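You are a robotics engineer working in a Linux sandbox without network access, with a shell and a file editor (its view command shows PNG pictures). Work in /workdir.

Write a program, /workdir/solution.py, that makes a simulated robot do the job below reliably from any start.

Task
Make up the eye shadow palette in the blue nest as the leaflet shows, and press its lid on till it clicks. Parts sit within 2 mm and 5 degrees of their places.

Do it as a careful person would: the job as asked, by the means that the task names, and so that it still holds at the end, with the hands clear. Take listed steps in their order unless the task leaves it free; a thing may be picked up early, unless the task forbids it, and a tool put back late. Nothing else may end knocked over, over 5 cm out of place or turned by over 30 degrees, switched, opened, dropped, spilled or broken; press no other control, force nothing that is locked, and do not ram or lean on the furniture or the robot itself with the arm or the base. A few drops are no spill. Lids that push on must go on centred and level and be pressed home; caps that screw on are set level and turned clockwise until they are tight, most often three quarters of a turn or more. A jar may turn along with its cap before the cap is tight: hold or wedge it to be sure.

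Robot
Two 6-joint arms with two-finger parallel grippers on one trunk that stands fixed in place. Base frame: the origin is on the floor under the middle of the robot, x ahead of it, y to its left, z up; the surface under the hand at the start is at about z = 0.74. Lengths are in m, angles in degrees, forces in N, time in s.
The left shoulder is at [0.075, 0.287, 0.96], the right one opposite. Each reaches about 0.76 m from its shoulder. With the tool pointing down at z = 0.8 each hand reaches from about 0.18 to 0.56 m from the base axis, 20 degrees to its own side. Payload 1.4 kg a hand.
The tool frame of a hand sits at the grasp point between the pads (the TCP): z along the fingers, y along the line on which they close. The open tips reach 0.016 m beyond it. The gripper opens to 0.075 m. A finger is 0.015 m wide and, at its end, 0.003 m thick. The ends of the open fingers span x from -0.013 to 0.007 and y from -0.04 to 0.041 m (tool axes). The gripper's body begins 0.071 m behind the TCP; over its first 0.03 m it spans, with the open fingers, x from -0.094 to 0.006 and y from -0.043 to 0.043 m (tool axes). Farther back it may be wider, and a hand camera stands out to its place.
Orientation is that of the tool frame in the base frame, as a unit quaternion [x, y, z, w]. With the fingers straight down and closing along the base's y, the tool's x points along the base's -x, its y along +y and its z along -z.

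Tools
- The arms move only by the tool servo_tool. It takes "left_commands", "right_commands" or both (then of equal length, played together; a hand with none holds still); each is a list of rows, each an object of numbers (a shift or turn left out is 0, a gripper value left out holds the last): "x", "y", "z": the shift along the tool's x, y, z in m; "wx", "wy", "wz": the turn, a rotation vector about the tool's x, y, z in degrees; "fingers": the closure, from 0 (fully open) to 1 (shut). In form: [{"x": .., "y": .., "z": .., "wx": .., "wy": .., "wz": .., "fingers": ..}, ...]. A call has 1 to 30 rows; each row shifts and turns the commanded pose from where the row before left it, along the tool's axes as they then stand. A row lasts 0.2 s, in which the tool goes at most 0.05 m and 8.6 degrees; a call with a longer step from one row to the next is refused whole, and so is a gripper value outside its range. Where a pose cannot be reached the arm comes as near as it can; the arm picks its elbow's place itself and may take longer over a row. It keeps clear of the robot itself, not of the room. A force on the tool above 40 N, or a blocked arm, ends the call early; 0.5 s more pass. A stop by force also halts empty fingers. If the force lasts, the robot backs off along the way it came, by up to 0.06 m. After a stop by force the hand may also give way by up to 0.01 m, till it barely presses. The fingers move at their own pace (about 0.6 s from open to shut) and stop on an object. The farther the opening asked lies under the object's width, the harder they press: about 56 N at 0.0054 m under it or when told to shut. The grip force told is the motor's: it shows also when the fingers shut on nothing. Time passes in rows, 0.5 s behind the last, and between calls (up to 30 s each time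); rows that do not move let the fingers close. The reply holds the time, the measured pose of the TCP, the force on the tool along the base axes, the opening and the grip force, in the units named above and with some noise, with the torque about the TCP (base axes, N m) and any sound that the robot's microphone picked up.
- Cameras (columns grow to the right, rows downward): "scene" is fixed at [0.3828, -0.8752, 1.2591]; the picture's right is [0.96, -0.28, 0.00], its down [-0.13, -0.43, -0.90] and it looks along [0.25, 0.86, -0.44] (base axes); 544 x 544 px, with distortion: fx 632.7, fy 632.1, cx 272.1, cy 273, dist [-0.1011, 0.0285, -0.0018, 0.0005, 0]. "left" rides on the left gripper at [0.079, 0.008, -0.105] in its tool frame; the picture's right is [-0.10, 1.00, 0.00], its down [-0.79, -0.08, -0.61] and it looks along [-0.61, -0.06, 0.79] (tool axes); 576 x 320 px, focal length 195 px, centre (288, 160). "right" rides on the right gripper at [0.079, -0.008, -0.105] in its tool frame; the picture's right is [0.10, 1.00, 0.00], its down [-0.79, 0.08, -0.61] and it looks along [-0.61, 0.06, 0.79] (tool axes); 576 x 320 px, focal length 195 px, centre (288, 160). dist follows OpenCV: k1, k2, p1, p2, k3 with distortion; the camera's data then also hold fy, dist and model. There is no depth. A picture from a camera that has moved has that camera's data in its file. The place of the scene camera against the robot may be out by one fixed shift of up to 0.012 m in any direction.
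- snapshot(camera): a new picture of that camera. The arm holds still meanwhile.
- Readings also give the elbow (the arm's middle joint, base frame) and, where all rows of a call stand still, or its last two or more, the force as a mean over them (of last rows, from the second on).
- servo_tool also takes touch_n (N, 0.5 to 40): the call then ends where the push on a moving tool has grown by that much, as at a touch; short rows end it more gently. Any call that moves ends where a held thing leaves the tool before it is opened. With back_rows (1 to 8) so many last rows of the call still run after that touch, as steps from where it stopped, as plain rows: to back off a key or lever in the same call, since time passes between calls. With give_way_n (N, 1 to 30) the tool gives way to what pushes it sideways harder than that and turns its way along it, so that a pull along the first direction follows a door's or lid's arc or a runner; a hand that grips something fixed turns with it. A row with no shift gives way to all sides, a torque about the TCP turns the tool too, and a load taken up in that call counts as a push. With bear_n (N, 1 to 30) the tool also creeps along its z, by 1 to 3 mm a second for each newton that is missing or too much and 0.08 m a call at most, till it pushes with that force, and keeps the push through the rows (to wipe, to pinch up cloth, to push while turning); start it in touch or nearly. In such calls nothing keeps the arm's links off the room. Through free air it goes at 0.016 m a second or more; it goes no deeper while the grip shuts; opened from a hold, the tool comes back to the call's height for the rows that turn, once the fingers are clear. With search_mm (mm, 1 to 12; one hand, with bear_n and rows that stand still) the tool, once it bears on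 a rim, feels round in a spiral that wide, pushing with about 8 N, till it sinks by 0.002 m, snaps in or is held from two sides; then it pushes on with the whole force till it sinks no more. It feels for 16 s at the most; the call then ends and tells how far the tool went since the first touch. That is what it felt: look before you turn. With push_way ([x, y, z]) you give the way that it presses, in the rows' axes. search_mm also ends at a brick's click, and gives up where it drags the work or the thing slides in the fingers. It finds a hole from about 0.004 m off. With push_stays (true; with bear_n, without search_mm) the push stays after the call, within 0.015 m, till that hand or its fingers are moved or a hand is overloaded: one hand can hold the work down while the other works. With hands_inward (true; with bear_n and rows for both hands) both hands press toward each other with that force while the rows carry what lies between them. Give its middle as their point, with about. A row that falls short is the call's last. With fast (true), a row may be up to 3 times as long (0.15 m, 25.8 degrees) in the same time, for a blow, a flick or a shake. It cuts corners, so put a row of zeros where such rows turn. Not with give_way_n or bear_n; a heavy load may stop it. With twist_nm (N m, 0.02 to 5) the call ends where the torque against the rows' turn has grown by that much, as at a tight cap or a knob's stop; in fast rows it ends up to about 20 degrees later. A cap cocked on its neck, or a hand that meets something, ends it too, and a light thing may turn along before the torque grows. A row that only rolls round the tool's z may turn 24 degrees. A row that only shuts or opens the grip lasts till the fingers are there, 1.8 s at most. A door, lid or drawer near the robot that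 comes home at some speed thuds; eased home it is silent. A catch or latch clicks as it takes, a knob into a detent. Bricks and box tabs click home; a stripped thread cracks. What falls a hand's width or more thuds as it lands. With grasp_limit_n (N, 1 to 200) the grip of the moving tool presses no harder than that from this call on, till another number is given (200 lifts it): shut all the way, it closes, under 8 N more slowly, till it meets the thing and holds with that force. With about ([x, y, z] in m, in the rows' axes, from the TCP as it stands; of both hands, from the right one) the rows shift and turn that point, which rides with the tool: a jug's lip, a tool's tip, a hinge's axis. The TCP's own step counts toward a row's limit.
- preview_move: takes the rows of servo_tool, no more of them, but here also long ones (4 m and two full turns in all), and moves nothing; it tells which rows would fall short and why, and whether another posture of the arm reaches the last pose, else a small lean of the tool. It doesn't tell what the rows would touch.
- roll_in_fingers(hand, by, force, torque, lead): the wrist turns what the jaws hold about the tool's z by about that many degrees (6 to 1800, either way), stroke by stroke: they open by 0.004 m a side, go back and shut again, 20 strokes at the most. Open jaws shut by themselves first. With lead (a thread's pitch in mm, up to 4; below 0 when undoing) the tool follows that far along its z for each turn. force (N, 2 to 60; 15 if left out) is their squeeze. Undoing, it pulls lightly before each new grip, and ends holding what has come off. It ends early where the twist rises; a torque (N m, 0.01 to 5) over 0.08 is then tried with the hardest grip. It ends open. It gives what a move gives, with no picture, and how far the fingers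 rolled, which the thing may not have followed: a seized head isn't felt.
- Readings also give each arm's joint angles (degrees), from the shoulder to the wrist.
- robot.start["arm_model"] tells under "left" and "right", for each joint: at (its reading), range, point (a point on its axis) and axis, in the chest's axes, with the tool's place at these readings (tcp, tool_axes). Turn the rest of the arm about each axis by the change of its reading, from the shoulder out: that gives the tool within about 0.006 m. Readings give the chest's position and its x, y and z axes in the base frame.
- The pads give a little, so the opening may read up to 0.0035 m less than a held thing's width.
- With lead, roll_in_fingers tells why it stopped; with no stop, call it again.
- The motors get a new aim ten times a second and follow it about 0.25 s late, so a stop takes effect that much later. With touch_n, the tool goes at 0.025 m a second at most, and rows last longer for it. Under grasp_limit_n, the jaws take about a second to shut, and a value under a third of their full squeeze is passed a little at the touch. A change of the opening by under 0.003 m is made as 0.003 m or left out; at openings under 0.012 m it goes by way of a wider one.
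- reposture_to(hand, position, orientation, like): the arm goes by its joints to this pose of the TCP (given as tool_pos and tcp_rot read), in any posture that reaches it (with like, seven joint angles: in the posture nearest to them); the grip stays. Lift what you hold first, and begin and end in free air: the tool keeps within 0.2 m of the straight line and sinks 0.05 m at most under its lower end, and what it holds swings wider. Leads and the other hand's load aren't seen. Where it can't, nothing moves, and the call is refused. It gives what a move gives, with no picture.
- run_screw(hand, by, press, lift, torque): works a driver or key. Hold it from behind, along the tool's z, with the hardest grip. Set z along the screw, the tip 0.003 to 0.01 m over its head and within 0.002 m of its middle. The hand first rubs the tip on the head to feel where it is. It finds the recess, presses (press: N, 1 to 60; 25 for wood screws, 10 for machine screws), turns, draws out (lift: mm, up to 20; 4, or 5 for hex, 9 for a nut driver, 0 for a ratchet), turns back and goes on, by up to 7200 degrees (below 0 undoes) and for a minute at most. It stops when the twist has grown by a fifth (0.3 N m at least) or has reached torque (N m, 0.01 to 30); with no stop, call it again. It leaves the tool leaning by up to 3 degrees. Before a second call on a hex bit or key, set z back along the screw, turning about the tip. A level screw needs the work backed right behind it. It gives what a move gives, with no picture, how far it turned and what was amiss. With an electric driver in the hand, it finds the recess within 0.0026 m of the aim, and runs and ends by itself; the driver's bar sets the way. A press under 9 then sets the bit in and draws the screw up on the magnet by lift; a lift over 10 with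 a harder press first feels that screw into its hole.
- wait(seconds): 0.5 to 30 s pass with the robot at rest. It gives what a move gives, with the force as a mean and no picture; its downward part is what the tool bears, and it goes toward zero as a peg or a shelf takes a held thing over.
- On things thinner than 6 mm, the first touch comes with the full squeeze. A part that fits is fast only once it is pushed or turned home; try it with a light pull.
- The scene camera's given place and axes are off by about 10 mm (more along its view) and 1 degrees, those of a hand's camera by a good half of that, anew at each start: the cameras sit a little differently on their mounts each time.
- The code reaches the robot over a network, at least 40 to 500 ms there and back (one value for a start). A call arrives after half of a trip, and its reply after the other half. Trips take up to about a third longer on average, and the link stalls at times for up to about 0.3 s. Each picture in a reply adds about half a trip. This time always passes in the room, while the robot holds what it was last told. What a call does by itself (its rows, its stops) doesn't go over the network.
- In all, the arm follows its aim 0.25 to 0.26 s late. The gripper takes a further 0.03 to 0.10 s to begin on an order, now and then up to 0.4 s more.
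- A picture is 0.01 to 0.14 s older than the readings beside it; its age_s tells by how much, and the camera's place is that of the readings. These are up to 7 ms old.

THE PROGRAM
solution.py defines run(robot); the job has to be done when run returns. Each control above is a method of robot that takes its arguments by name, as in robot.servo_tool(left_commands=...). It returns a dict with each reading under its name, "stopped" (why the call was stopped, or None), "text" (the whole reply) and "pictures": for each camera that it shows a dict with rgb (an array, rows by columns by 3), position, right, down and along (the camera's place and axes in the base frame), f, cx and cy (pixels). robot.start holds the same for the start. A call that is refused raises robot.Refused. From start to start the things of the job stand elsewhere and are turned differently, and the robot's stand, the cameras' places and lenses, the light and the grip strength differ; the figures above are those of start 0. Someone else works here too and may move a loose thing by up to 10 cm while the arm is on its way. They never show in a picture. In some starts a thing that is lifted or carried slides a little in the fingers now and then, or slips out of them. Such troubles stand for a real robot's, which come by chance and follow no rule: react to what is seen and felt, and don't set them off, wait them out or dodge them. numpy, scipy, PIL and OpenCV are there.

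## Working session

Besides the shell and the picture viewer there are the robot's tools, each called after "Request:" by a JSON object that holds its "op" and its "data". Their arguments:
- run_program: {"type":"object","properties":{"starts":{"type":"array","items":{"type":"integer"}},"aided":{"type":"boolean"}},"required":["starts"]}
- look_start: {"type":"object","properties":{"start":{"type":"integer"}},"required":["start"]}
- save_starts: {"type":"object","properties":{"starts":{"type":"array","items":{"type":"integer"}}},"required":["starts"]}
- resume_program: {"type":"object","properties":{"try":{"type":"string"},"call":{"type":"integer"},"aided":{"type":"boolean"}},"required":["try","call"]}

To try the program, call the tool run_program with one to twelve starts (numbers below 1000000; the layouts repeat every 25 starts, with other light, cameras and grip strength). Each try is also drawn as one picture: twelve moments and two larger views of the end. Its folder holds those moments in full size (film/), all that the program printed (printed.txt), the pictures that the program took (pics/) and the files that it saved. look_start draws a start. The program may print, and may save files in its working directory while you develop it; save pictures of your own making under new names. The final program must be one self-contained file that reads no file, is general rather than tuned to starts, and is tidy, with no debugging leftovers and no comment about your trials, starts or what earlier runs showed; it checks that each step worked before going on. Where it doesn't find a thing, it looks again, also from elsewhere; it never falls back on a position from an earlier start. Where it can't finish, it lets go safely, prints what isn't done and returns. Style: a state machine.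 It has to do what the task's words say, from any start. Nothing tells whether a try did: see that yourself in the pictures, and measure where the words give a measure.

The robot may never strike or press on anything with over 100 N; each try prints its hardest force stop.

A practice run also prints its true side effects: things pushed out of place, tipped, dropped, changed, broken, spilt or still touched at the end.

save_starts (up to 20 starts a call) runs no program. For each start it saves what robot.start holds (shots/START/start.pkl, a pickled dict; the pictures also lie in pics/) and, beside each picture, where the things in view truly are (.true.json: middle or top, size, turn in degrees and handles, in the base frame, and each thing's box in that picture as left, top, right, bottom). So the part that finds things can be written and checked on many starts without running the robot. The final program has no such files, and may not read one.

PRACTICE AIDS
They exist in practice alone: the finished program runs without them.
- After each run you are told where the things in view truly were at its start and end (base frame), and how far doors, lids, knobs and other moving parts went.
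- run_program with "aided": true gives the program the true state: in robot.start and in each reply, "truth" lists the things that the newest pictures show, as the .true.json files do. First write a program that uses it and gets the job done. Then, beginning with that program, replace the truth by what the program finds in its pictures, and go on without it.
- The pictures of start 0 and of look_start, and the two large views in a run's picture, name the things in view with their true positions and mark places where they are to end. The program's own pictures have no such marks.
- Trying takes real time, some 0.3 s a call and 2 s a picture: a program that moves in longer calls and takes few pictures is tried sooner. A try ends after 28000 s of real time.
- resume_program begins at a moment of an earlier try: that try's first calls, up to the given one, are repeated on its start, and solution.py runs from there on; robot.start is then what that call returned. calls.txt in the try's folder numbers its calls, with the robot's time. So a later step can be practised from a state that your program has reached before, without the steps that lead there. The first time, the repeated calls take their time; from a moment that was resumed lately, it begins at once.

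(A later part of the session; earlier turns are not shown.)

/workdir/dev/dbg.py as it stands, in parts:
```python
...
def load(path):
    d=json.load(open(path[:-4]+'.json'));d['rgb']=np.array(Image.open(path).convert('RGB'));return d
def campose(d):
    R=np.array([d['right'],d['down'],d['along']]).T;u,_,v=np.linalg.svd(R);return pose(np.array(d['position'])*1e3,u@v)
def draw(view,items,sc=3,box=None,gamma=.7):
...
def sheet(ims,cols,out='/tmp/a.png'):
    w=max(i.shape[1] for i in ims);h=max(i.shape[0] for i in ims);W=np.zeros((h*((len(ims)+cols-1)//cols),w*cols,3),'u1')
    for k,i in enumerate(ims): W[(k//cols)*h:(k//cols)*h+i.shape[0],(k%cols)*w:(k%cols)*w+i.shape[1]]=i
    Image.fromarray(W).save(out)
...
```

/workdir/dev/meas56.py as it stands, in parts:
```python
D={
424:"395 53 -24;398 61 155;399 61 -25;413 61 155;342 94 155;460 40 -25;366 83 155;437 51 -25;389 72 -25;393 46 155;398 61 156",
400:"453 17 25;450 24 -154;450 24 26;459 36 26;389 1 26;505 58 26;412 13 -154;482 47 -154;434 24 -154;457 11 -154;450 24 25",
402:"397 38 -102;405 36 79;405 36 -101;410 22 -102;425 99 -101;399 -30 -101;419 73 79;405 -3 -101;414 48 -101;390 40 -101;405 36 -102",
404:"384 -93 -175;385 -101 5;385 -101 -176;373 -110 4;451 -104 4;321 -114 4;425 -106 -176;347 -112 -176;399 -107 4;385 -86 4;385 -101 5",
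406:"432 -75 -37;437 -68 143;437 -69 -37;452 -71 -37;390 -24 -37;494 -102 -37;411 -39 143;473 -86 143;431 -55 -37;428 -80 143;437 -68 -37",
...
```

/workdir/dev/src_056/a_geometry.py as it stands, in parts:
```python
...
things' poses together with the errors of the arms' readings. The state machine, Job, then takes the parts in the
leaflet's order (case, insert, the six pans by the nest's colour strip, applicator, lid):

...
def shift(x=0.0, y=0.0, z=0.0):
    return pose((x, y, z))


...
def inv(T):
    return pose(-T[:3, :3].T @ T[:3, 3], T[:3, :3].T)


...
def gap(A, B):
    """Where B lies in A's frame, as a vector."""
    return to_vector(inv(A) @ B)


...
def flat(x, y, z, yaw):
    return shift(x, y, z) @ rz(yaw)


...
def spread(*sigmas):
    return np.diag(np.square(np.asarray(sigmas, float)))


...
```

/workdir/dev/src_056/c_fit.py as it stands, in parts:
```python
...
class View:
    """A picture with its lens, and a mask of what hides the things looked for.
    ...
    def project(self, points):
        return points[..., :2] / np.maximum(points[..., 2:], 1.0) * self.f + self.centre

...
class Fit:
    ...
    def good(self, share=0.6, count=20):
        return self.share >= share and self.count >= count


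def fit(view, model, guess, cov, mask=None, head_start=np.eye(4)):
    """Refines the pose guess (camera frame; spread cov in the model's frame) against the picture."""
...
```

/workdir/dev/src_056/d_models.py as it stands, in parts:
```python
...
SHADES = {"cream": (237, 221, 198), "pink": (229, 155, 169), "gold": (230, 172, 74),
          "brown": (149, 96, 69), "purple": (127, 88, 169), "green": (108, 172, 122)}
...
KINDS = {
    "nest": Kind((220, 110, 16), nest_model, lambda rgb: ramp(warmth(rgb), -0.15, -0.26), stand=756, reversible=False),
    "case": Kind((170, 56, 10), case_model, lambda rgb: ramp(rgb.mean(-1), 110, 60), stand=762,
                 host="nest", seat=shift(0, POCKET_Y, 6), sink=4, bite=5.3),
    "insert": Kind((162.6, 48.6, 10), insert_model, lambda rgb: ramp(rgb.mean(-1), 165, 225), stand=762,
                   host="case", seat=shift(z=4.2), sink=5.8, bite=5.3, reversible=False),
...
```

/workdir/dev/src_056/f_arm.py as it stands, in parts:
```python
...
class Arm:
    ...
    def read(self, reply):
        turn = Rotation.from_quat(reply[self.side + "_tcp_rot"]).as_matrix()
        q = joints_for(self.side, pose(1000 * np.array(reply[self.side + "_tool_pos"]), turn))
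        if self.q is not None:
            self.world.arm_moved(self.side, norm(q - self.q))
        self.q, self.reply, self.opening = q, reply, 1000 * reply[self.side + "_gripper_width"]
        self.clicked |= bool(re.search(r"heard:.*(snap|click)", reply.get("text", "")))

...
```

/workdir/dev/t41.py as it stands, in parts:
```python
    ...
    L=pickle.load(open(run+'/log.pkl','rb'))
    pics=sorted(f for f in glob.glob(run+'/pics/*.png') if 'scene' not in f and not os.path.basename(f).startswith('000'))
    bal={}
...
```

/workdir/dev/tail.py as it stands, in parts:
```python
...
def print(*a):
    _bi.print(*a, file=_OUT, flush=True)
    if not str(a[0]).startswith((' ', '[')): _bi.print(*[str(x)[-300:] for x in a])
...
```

View /tmp/a.png

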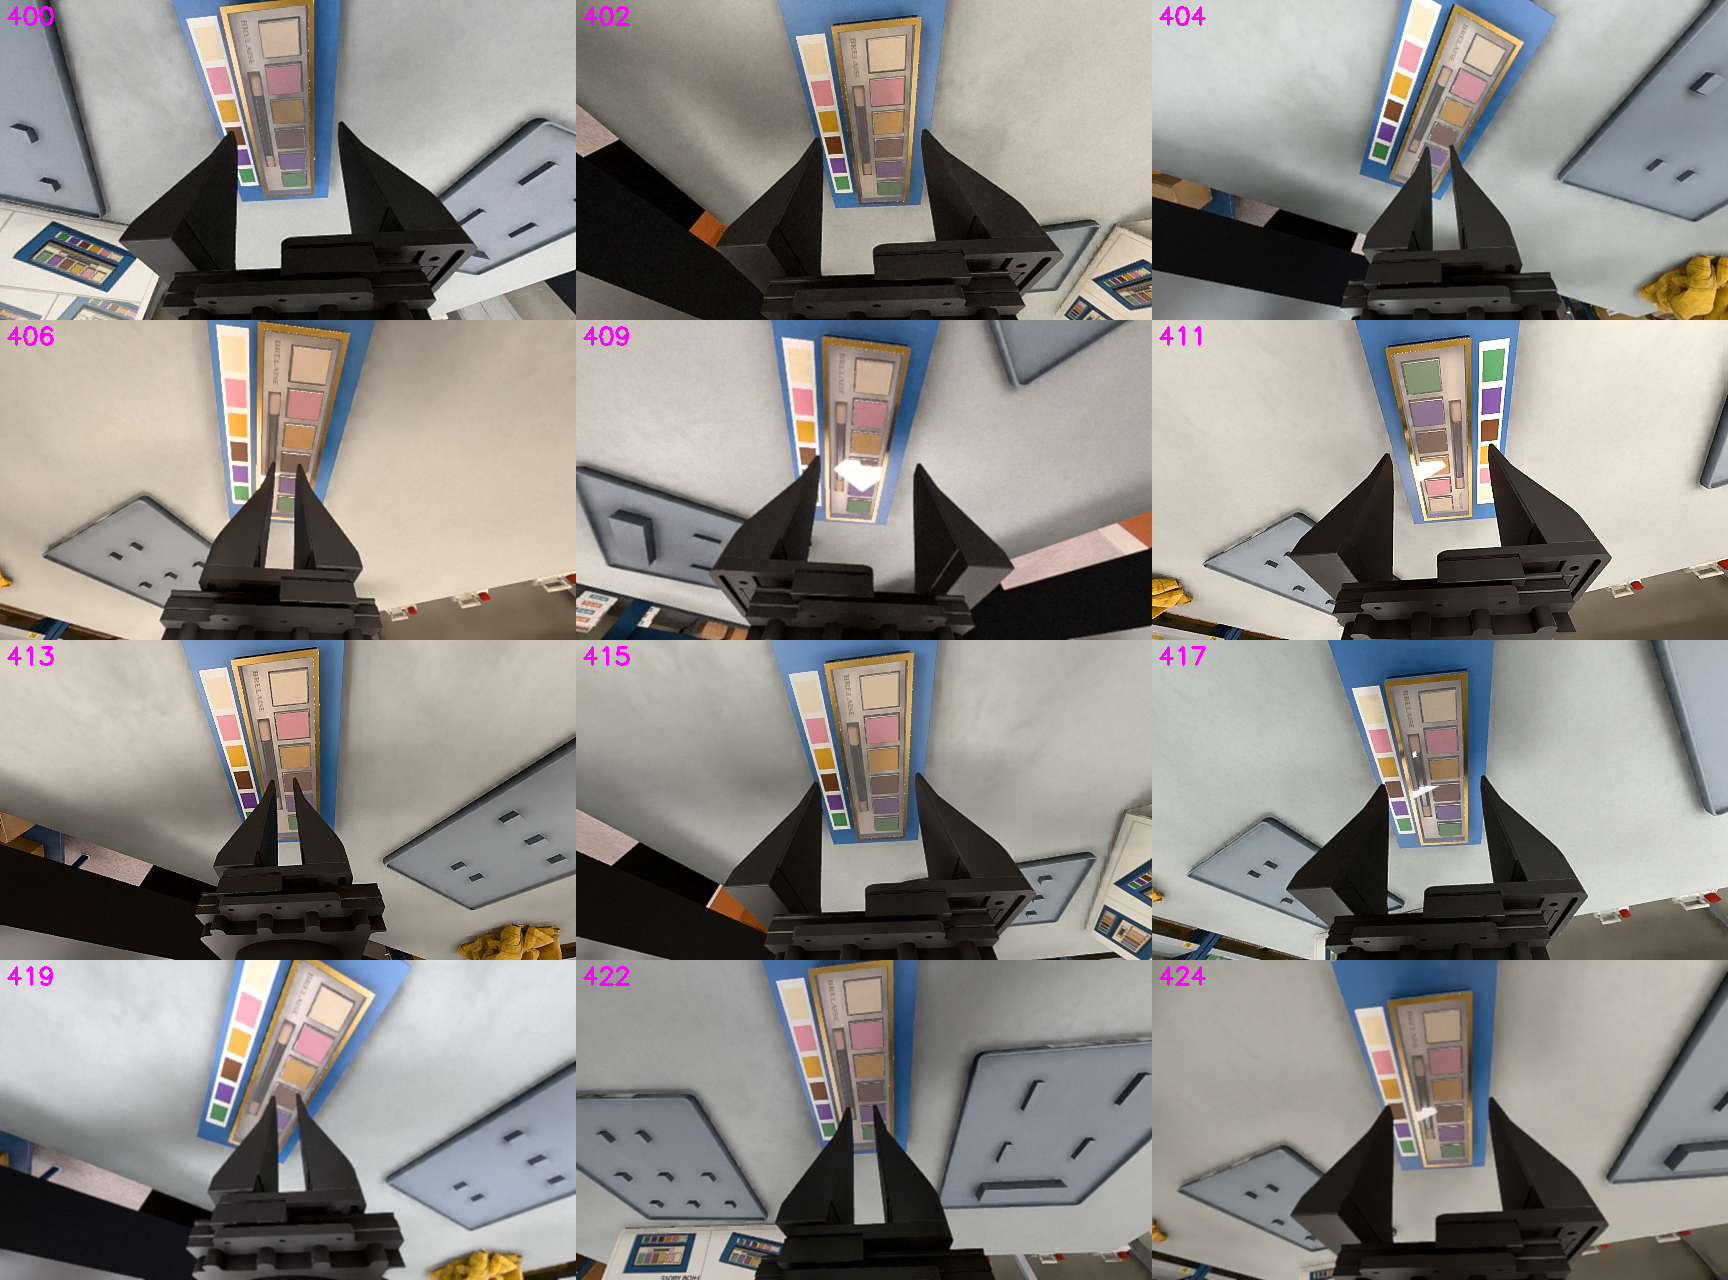

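```bash
cd /workdir/dev && cat > t57.py <<'EOF'
from dbg import *
exec(open('meas56.py').read().split('src=')[0])
tiles=[]
for s,t in sorted(D.items()):
    x,y,a=map(float,t.split(';')[0].split())
    d=f'/workdir/runs/056_start{s}'
    p=sorted(p for p in glob.glob(d+'/pics/*.png') if 'scene' not in p)[-1]
    pic=load(p); v=View(pic); cam=campose(pic)
    dark=cv2.dilate(cv2.morphologyEx((v.rgb.max(-1)<60).astype('u1'),cv2.MORPH_OPEN,np.ones((5,5))),np.ones((5,5)))
    v.hidden=dark
    g=inv(cam)@flat(x,y,756,a)
    fs=[fit(v,nest_model,g@shift(dx,dy),spread(8,8,6,3,3,3)) for dx in(-12,0,12) for dy in(-10,0,10)]
    n=max(fs,key=lambda f:f.share*f.count); n=fit(v,nest_model,n.T,spread(1,1,1,.5,.5,.5))
    case=n.T@KINDS['case'].seat; ins=case@KINDS['insert'].seat; items=[(nest_model,n.T,None)]; out=[]
    for name in ['lid']+list(SHADES)+['applicator']:
        G=(case if name=='lid' else ins)@KINDS[name].seat
        M=KINDS[name].model
        m=M if name=='lid' else (lambda eye,M=M:[(a,b,2*w) for a,b,w in M(eye)])
        f=fit(v,m,G,spread(1.5,1.5,.1,.1,.1,1))
        o=gap(G,f.T)
        out.append('%s %+.1f %+.1f'%(name[:4],o[0],o[1])+('' if f.good(.6,12) else '?')); items.append((M,f.T,None))
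    print(s,'%.2f/%d'%(n.share,n.count),' | '.join(out))
    if s in (400,404,409,415,419):
        c=v.project(n.T[:3,3]).astype(int); im=draw(v,items,4,(c[0]-70,0,c[0]+90,210),.9).copy(); cv2.putText(im,str(s),(6,24),0,.8,(255,0,255),2); tiles.append(im)
sheet(tiles,3)
EOF
python t57.py; head -c 500 $(ls ../shots/*/pics/*.true.json | head -1)
```

```text
400 0.93/473 lid -0.3 +0.0 | crea +0.5 -1.7? | pink +0.3 -0.5? | gold -0.7 +0.1 | brow -0.1 +0.1 | purp -0.5 +0.2 | gree -1.4 +0.0 | appl -0.0 -0.8?
402 0.86/407 lid -0.4 -0.2 | crea -0.2 +0.5? | pink -0.5 -0.6 | gold -0.5 -0.1 | brow -0.8 +0.4 | purp -1.1 +0.4 | gree -0.4 +0.2 | appl -1.3 +1.2?
404 0.89/416 lid -0.3 +0.5 | crea -0.4 +1.2? | pink -0.8 +1.2 | gold -0.8 +0.3 | brow -0.9 +1.0 | purp -1.1 +0.5 | gree +0.0 +0.0? | appl -1.7 +1.3?
406 0.85/423 lid -0.1 -0.2 | crea +0.8 -0.4? | pink +0.8 +0.5? | gold +0.5 -0.2 | brow +0.5 -0.2? | purp -0.0 -0.5 | gree -0.3 -0.3 | appl +0.3 +0.5
409 0.81/355 lid -0.1 +0.3 | crea +0.9 +1.0? | pink +0.8 +0.5 | gold +0.1 +1.0 | brow +0.6 +0.7? | purp -0.8 +1.4 | gree -0.3 +1.3 | appl -0.6 +1.3
411 0.86/388 lid +0.2 +0.2 | crea +0.2 -1.3 | pink +0.4 +0.2 | gold +0.6 -0.6 | brow +0.4 -0.2 | purp -0.1 -0.1 | gree +0.0 -0.3 | appl +1.1 -0.9
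413 0.95/438 lid +0.2 +0.2 | crea +0.9 +0.1? | pink +0.3 +0.6? | gold +0.6 +0.9 | brow -0.2 +0.9 | purp -0.8 +0.5? | gree -0.4 +0.2? | appl +0.4 -0.3
415 0.87/413 lid -0.4 +0.5 | crea +0.3 -0.4? | pink +0.6 +0.1? | gold -0.2 +0.2 | brow -0.2 +0.2 | purp -0.6 +0.3 | gree -0.2 +0.5 | appl +0.3 -0.4
417 0.88/412 lid -0.1 -0.2 | crea +0.5 -0.4? | pink +0.2 +0.5 | gold -0.1 +0.4 | brow +0.2 +0.5 | purp -0.6 +0.7 | gree -0.5 +1.0 | appl -1.7 -0.5?
419 0.84/408 lid -0.8 +0.4 | crea -0.3 +1.1? | pink -0.8 +1.3 | gold -0.6 +0.7 | brow -0.8 +0.9 | purp -1.1 +0.3? | gree +0.0 +0.0? | appl -1.7 -0.2
422 0.85/396 lid -0.6 -0.1 | crea -0.5 -0.5? | pink -0.4 +0.2 | gold -0.6 -0.2 | brow -0.6 +0.0 | purp -1.9 +0.3 | gree -1.4 +0.2? | appl -0.5 -0.9?
424 0.83/377 lid -0.6 +0.2 | crea -0.0 -0.1? | pink -0.3 +0.5 | gold -0.5 +0.1 | brow -0.3 -0.3 | purp -0.8 +0.4 | gree -1.1 +0.1 | appl -0.4 +1.5?
{"time_s": 0.0, "things": [{"name": "palette nest", "centre": [0.453, 0.017, 0.748], "size": [0.22, 0.11, 0.016], "yaw": 25.0, "tilt": 0, "foot_top_z": [0.74, 0.756], "box": [207, 101, 306, 189]}, {"name": "palette case", "centre": [0.41, 0.376, 0.757], "size": [0.17, 0.056, 0.01], "yaw": -88.0, "tilt": 0, "foot_top_z": [0.752, 0.762], "box": [382, 87, 476, 131]}, {"name": "palette insert", "centre": [0.498, 0.379, 0.757], "size": [0.163, 0.049, 0.01], "yaw": -88.0, "tilt": 0, "foot_top_z": [0.7
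```

View /tmp/a.png

```text
read_image /tmp/a.png failed: ret.returncode=1, ret.stderr=b'convert: the picture is 4380x1680 pixels; each side may be at most 4096\n'
```

```bash
cd /workdir && python -c "
import cv2
im=cv2.imread('/tmp/a.png');print(im.shape)
cv2.imwrite('/tmp/a.png',cv2.resize(im,None,fx=.45,fy=.45,interpolation=cv2.INTER_AREA))"; cmp solution.py dev/solution_056.py && echo same; grep -n '#' solution.py | cut -c1-140; grep -n -i -E "start [0-9]|trial|earlier run|debug|truth" solution.py; grep -n "print(" solution.py
```

```text
(1680, 4380, 3)
same
23:# ---------------------------------------------------------------- poses (4 x 4; mm and degrees)
140:# ---------------------------------------------------------------- the arms' kinematics
214:# ---------------------------------------------------------------- fitting edge models to pictures
402:# ---------------------------------------------------------------- what the things look like
403:# Every thing's frame sits in the middle of its top, with x along its length and z up.
404:# A model gives the edges that show from a place of the eye in that frame.
545:# The hand: its camera, and the outline of a finger by which the camera's true place is found.
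573:# ---------------------------------------------------------------- where everything is
697:# ---------------------------------------------------------------- moving an arm
860:# ---------------------------------------------------------------- finding things on the table
864:LEFTMOST = 490.0  # beyond this come the table's edge and the furniture beside it
981:# ---------------------------------------------------------------- choosing grips and viewpoints
1077:# ---------------------------------------------------------------- keeping track of things by sight
1231:# ---------------------------------------------------------------- the job
1234:CATCH = 2.0  # how far the lid stands proud until it is pressed
1235:ASTRAY = 25.0  # a hand that ends this far from its aim has not moved freely
1238:AHEAD, LEFT, RIGHT = (430, 0), (520, 320), (520, -320)  # where the search for a thing begins
1417:    # ------------------------------------------------------------ states
350:            trials = np.vstack([pool, parents + rng.normal(size=parents.shape) @ scatter.T])
351:            cell = np.clip(np.round((trials @ J.T + reach) / self.STEP).astype(int), 0, near.shape[1] - 1)
352:            oddness = np.einsum("ni,ij,nj->n", trials, information, trials)
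354:            pool = trials[np.argsort(-score)[:40]]
1395:            print(f"The {self.part} left the fingers.")
1669:        print("The palette is made up, and its lid has clicked.")
1701:        print("Not done:", "centring the palette in the nest" if self.shut else ", ".join(undone))
1720:            print("Stopped:", reason)
```

View /tmp/a.png

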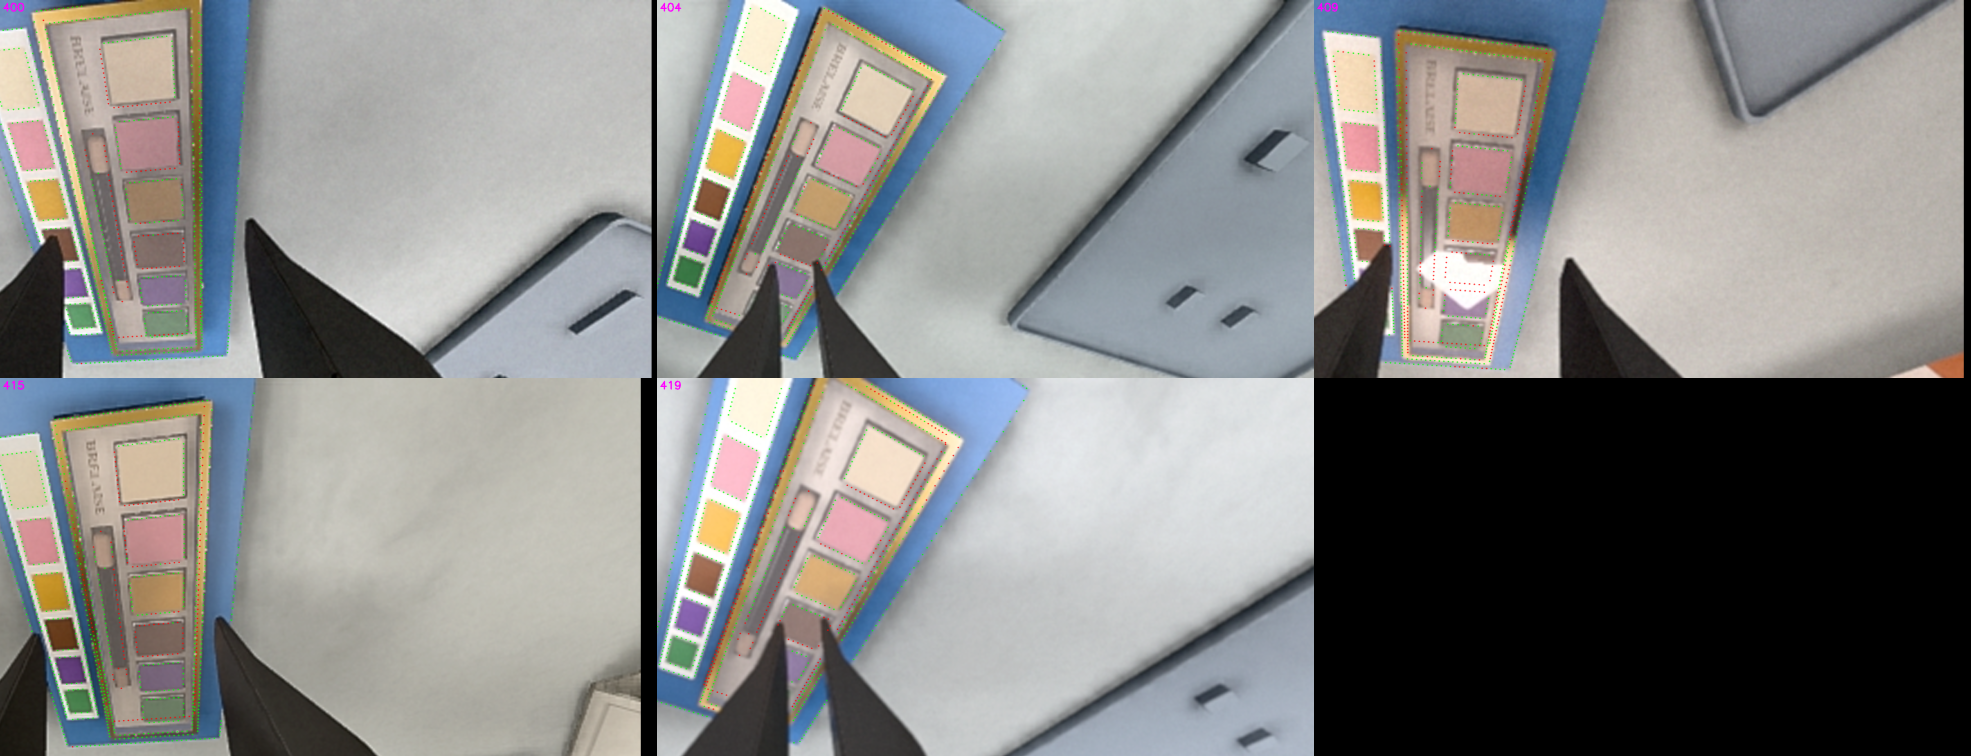

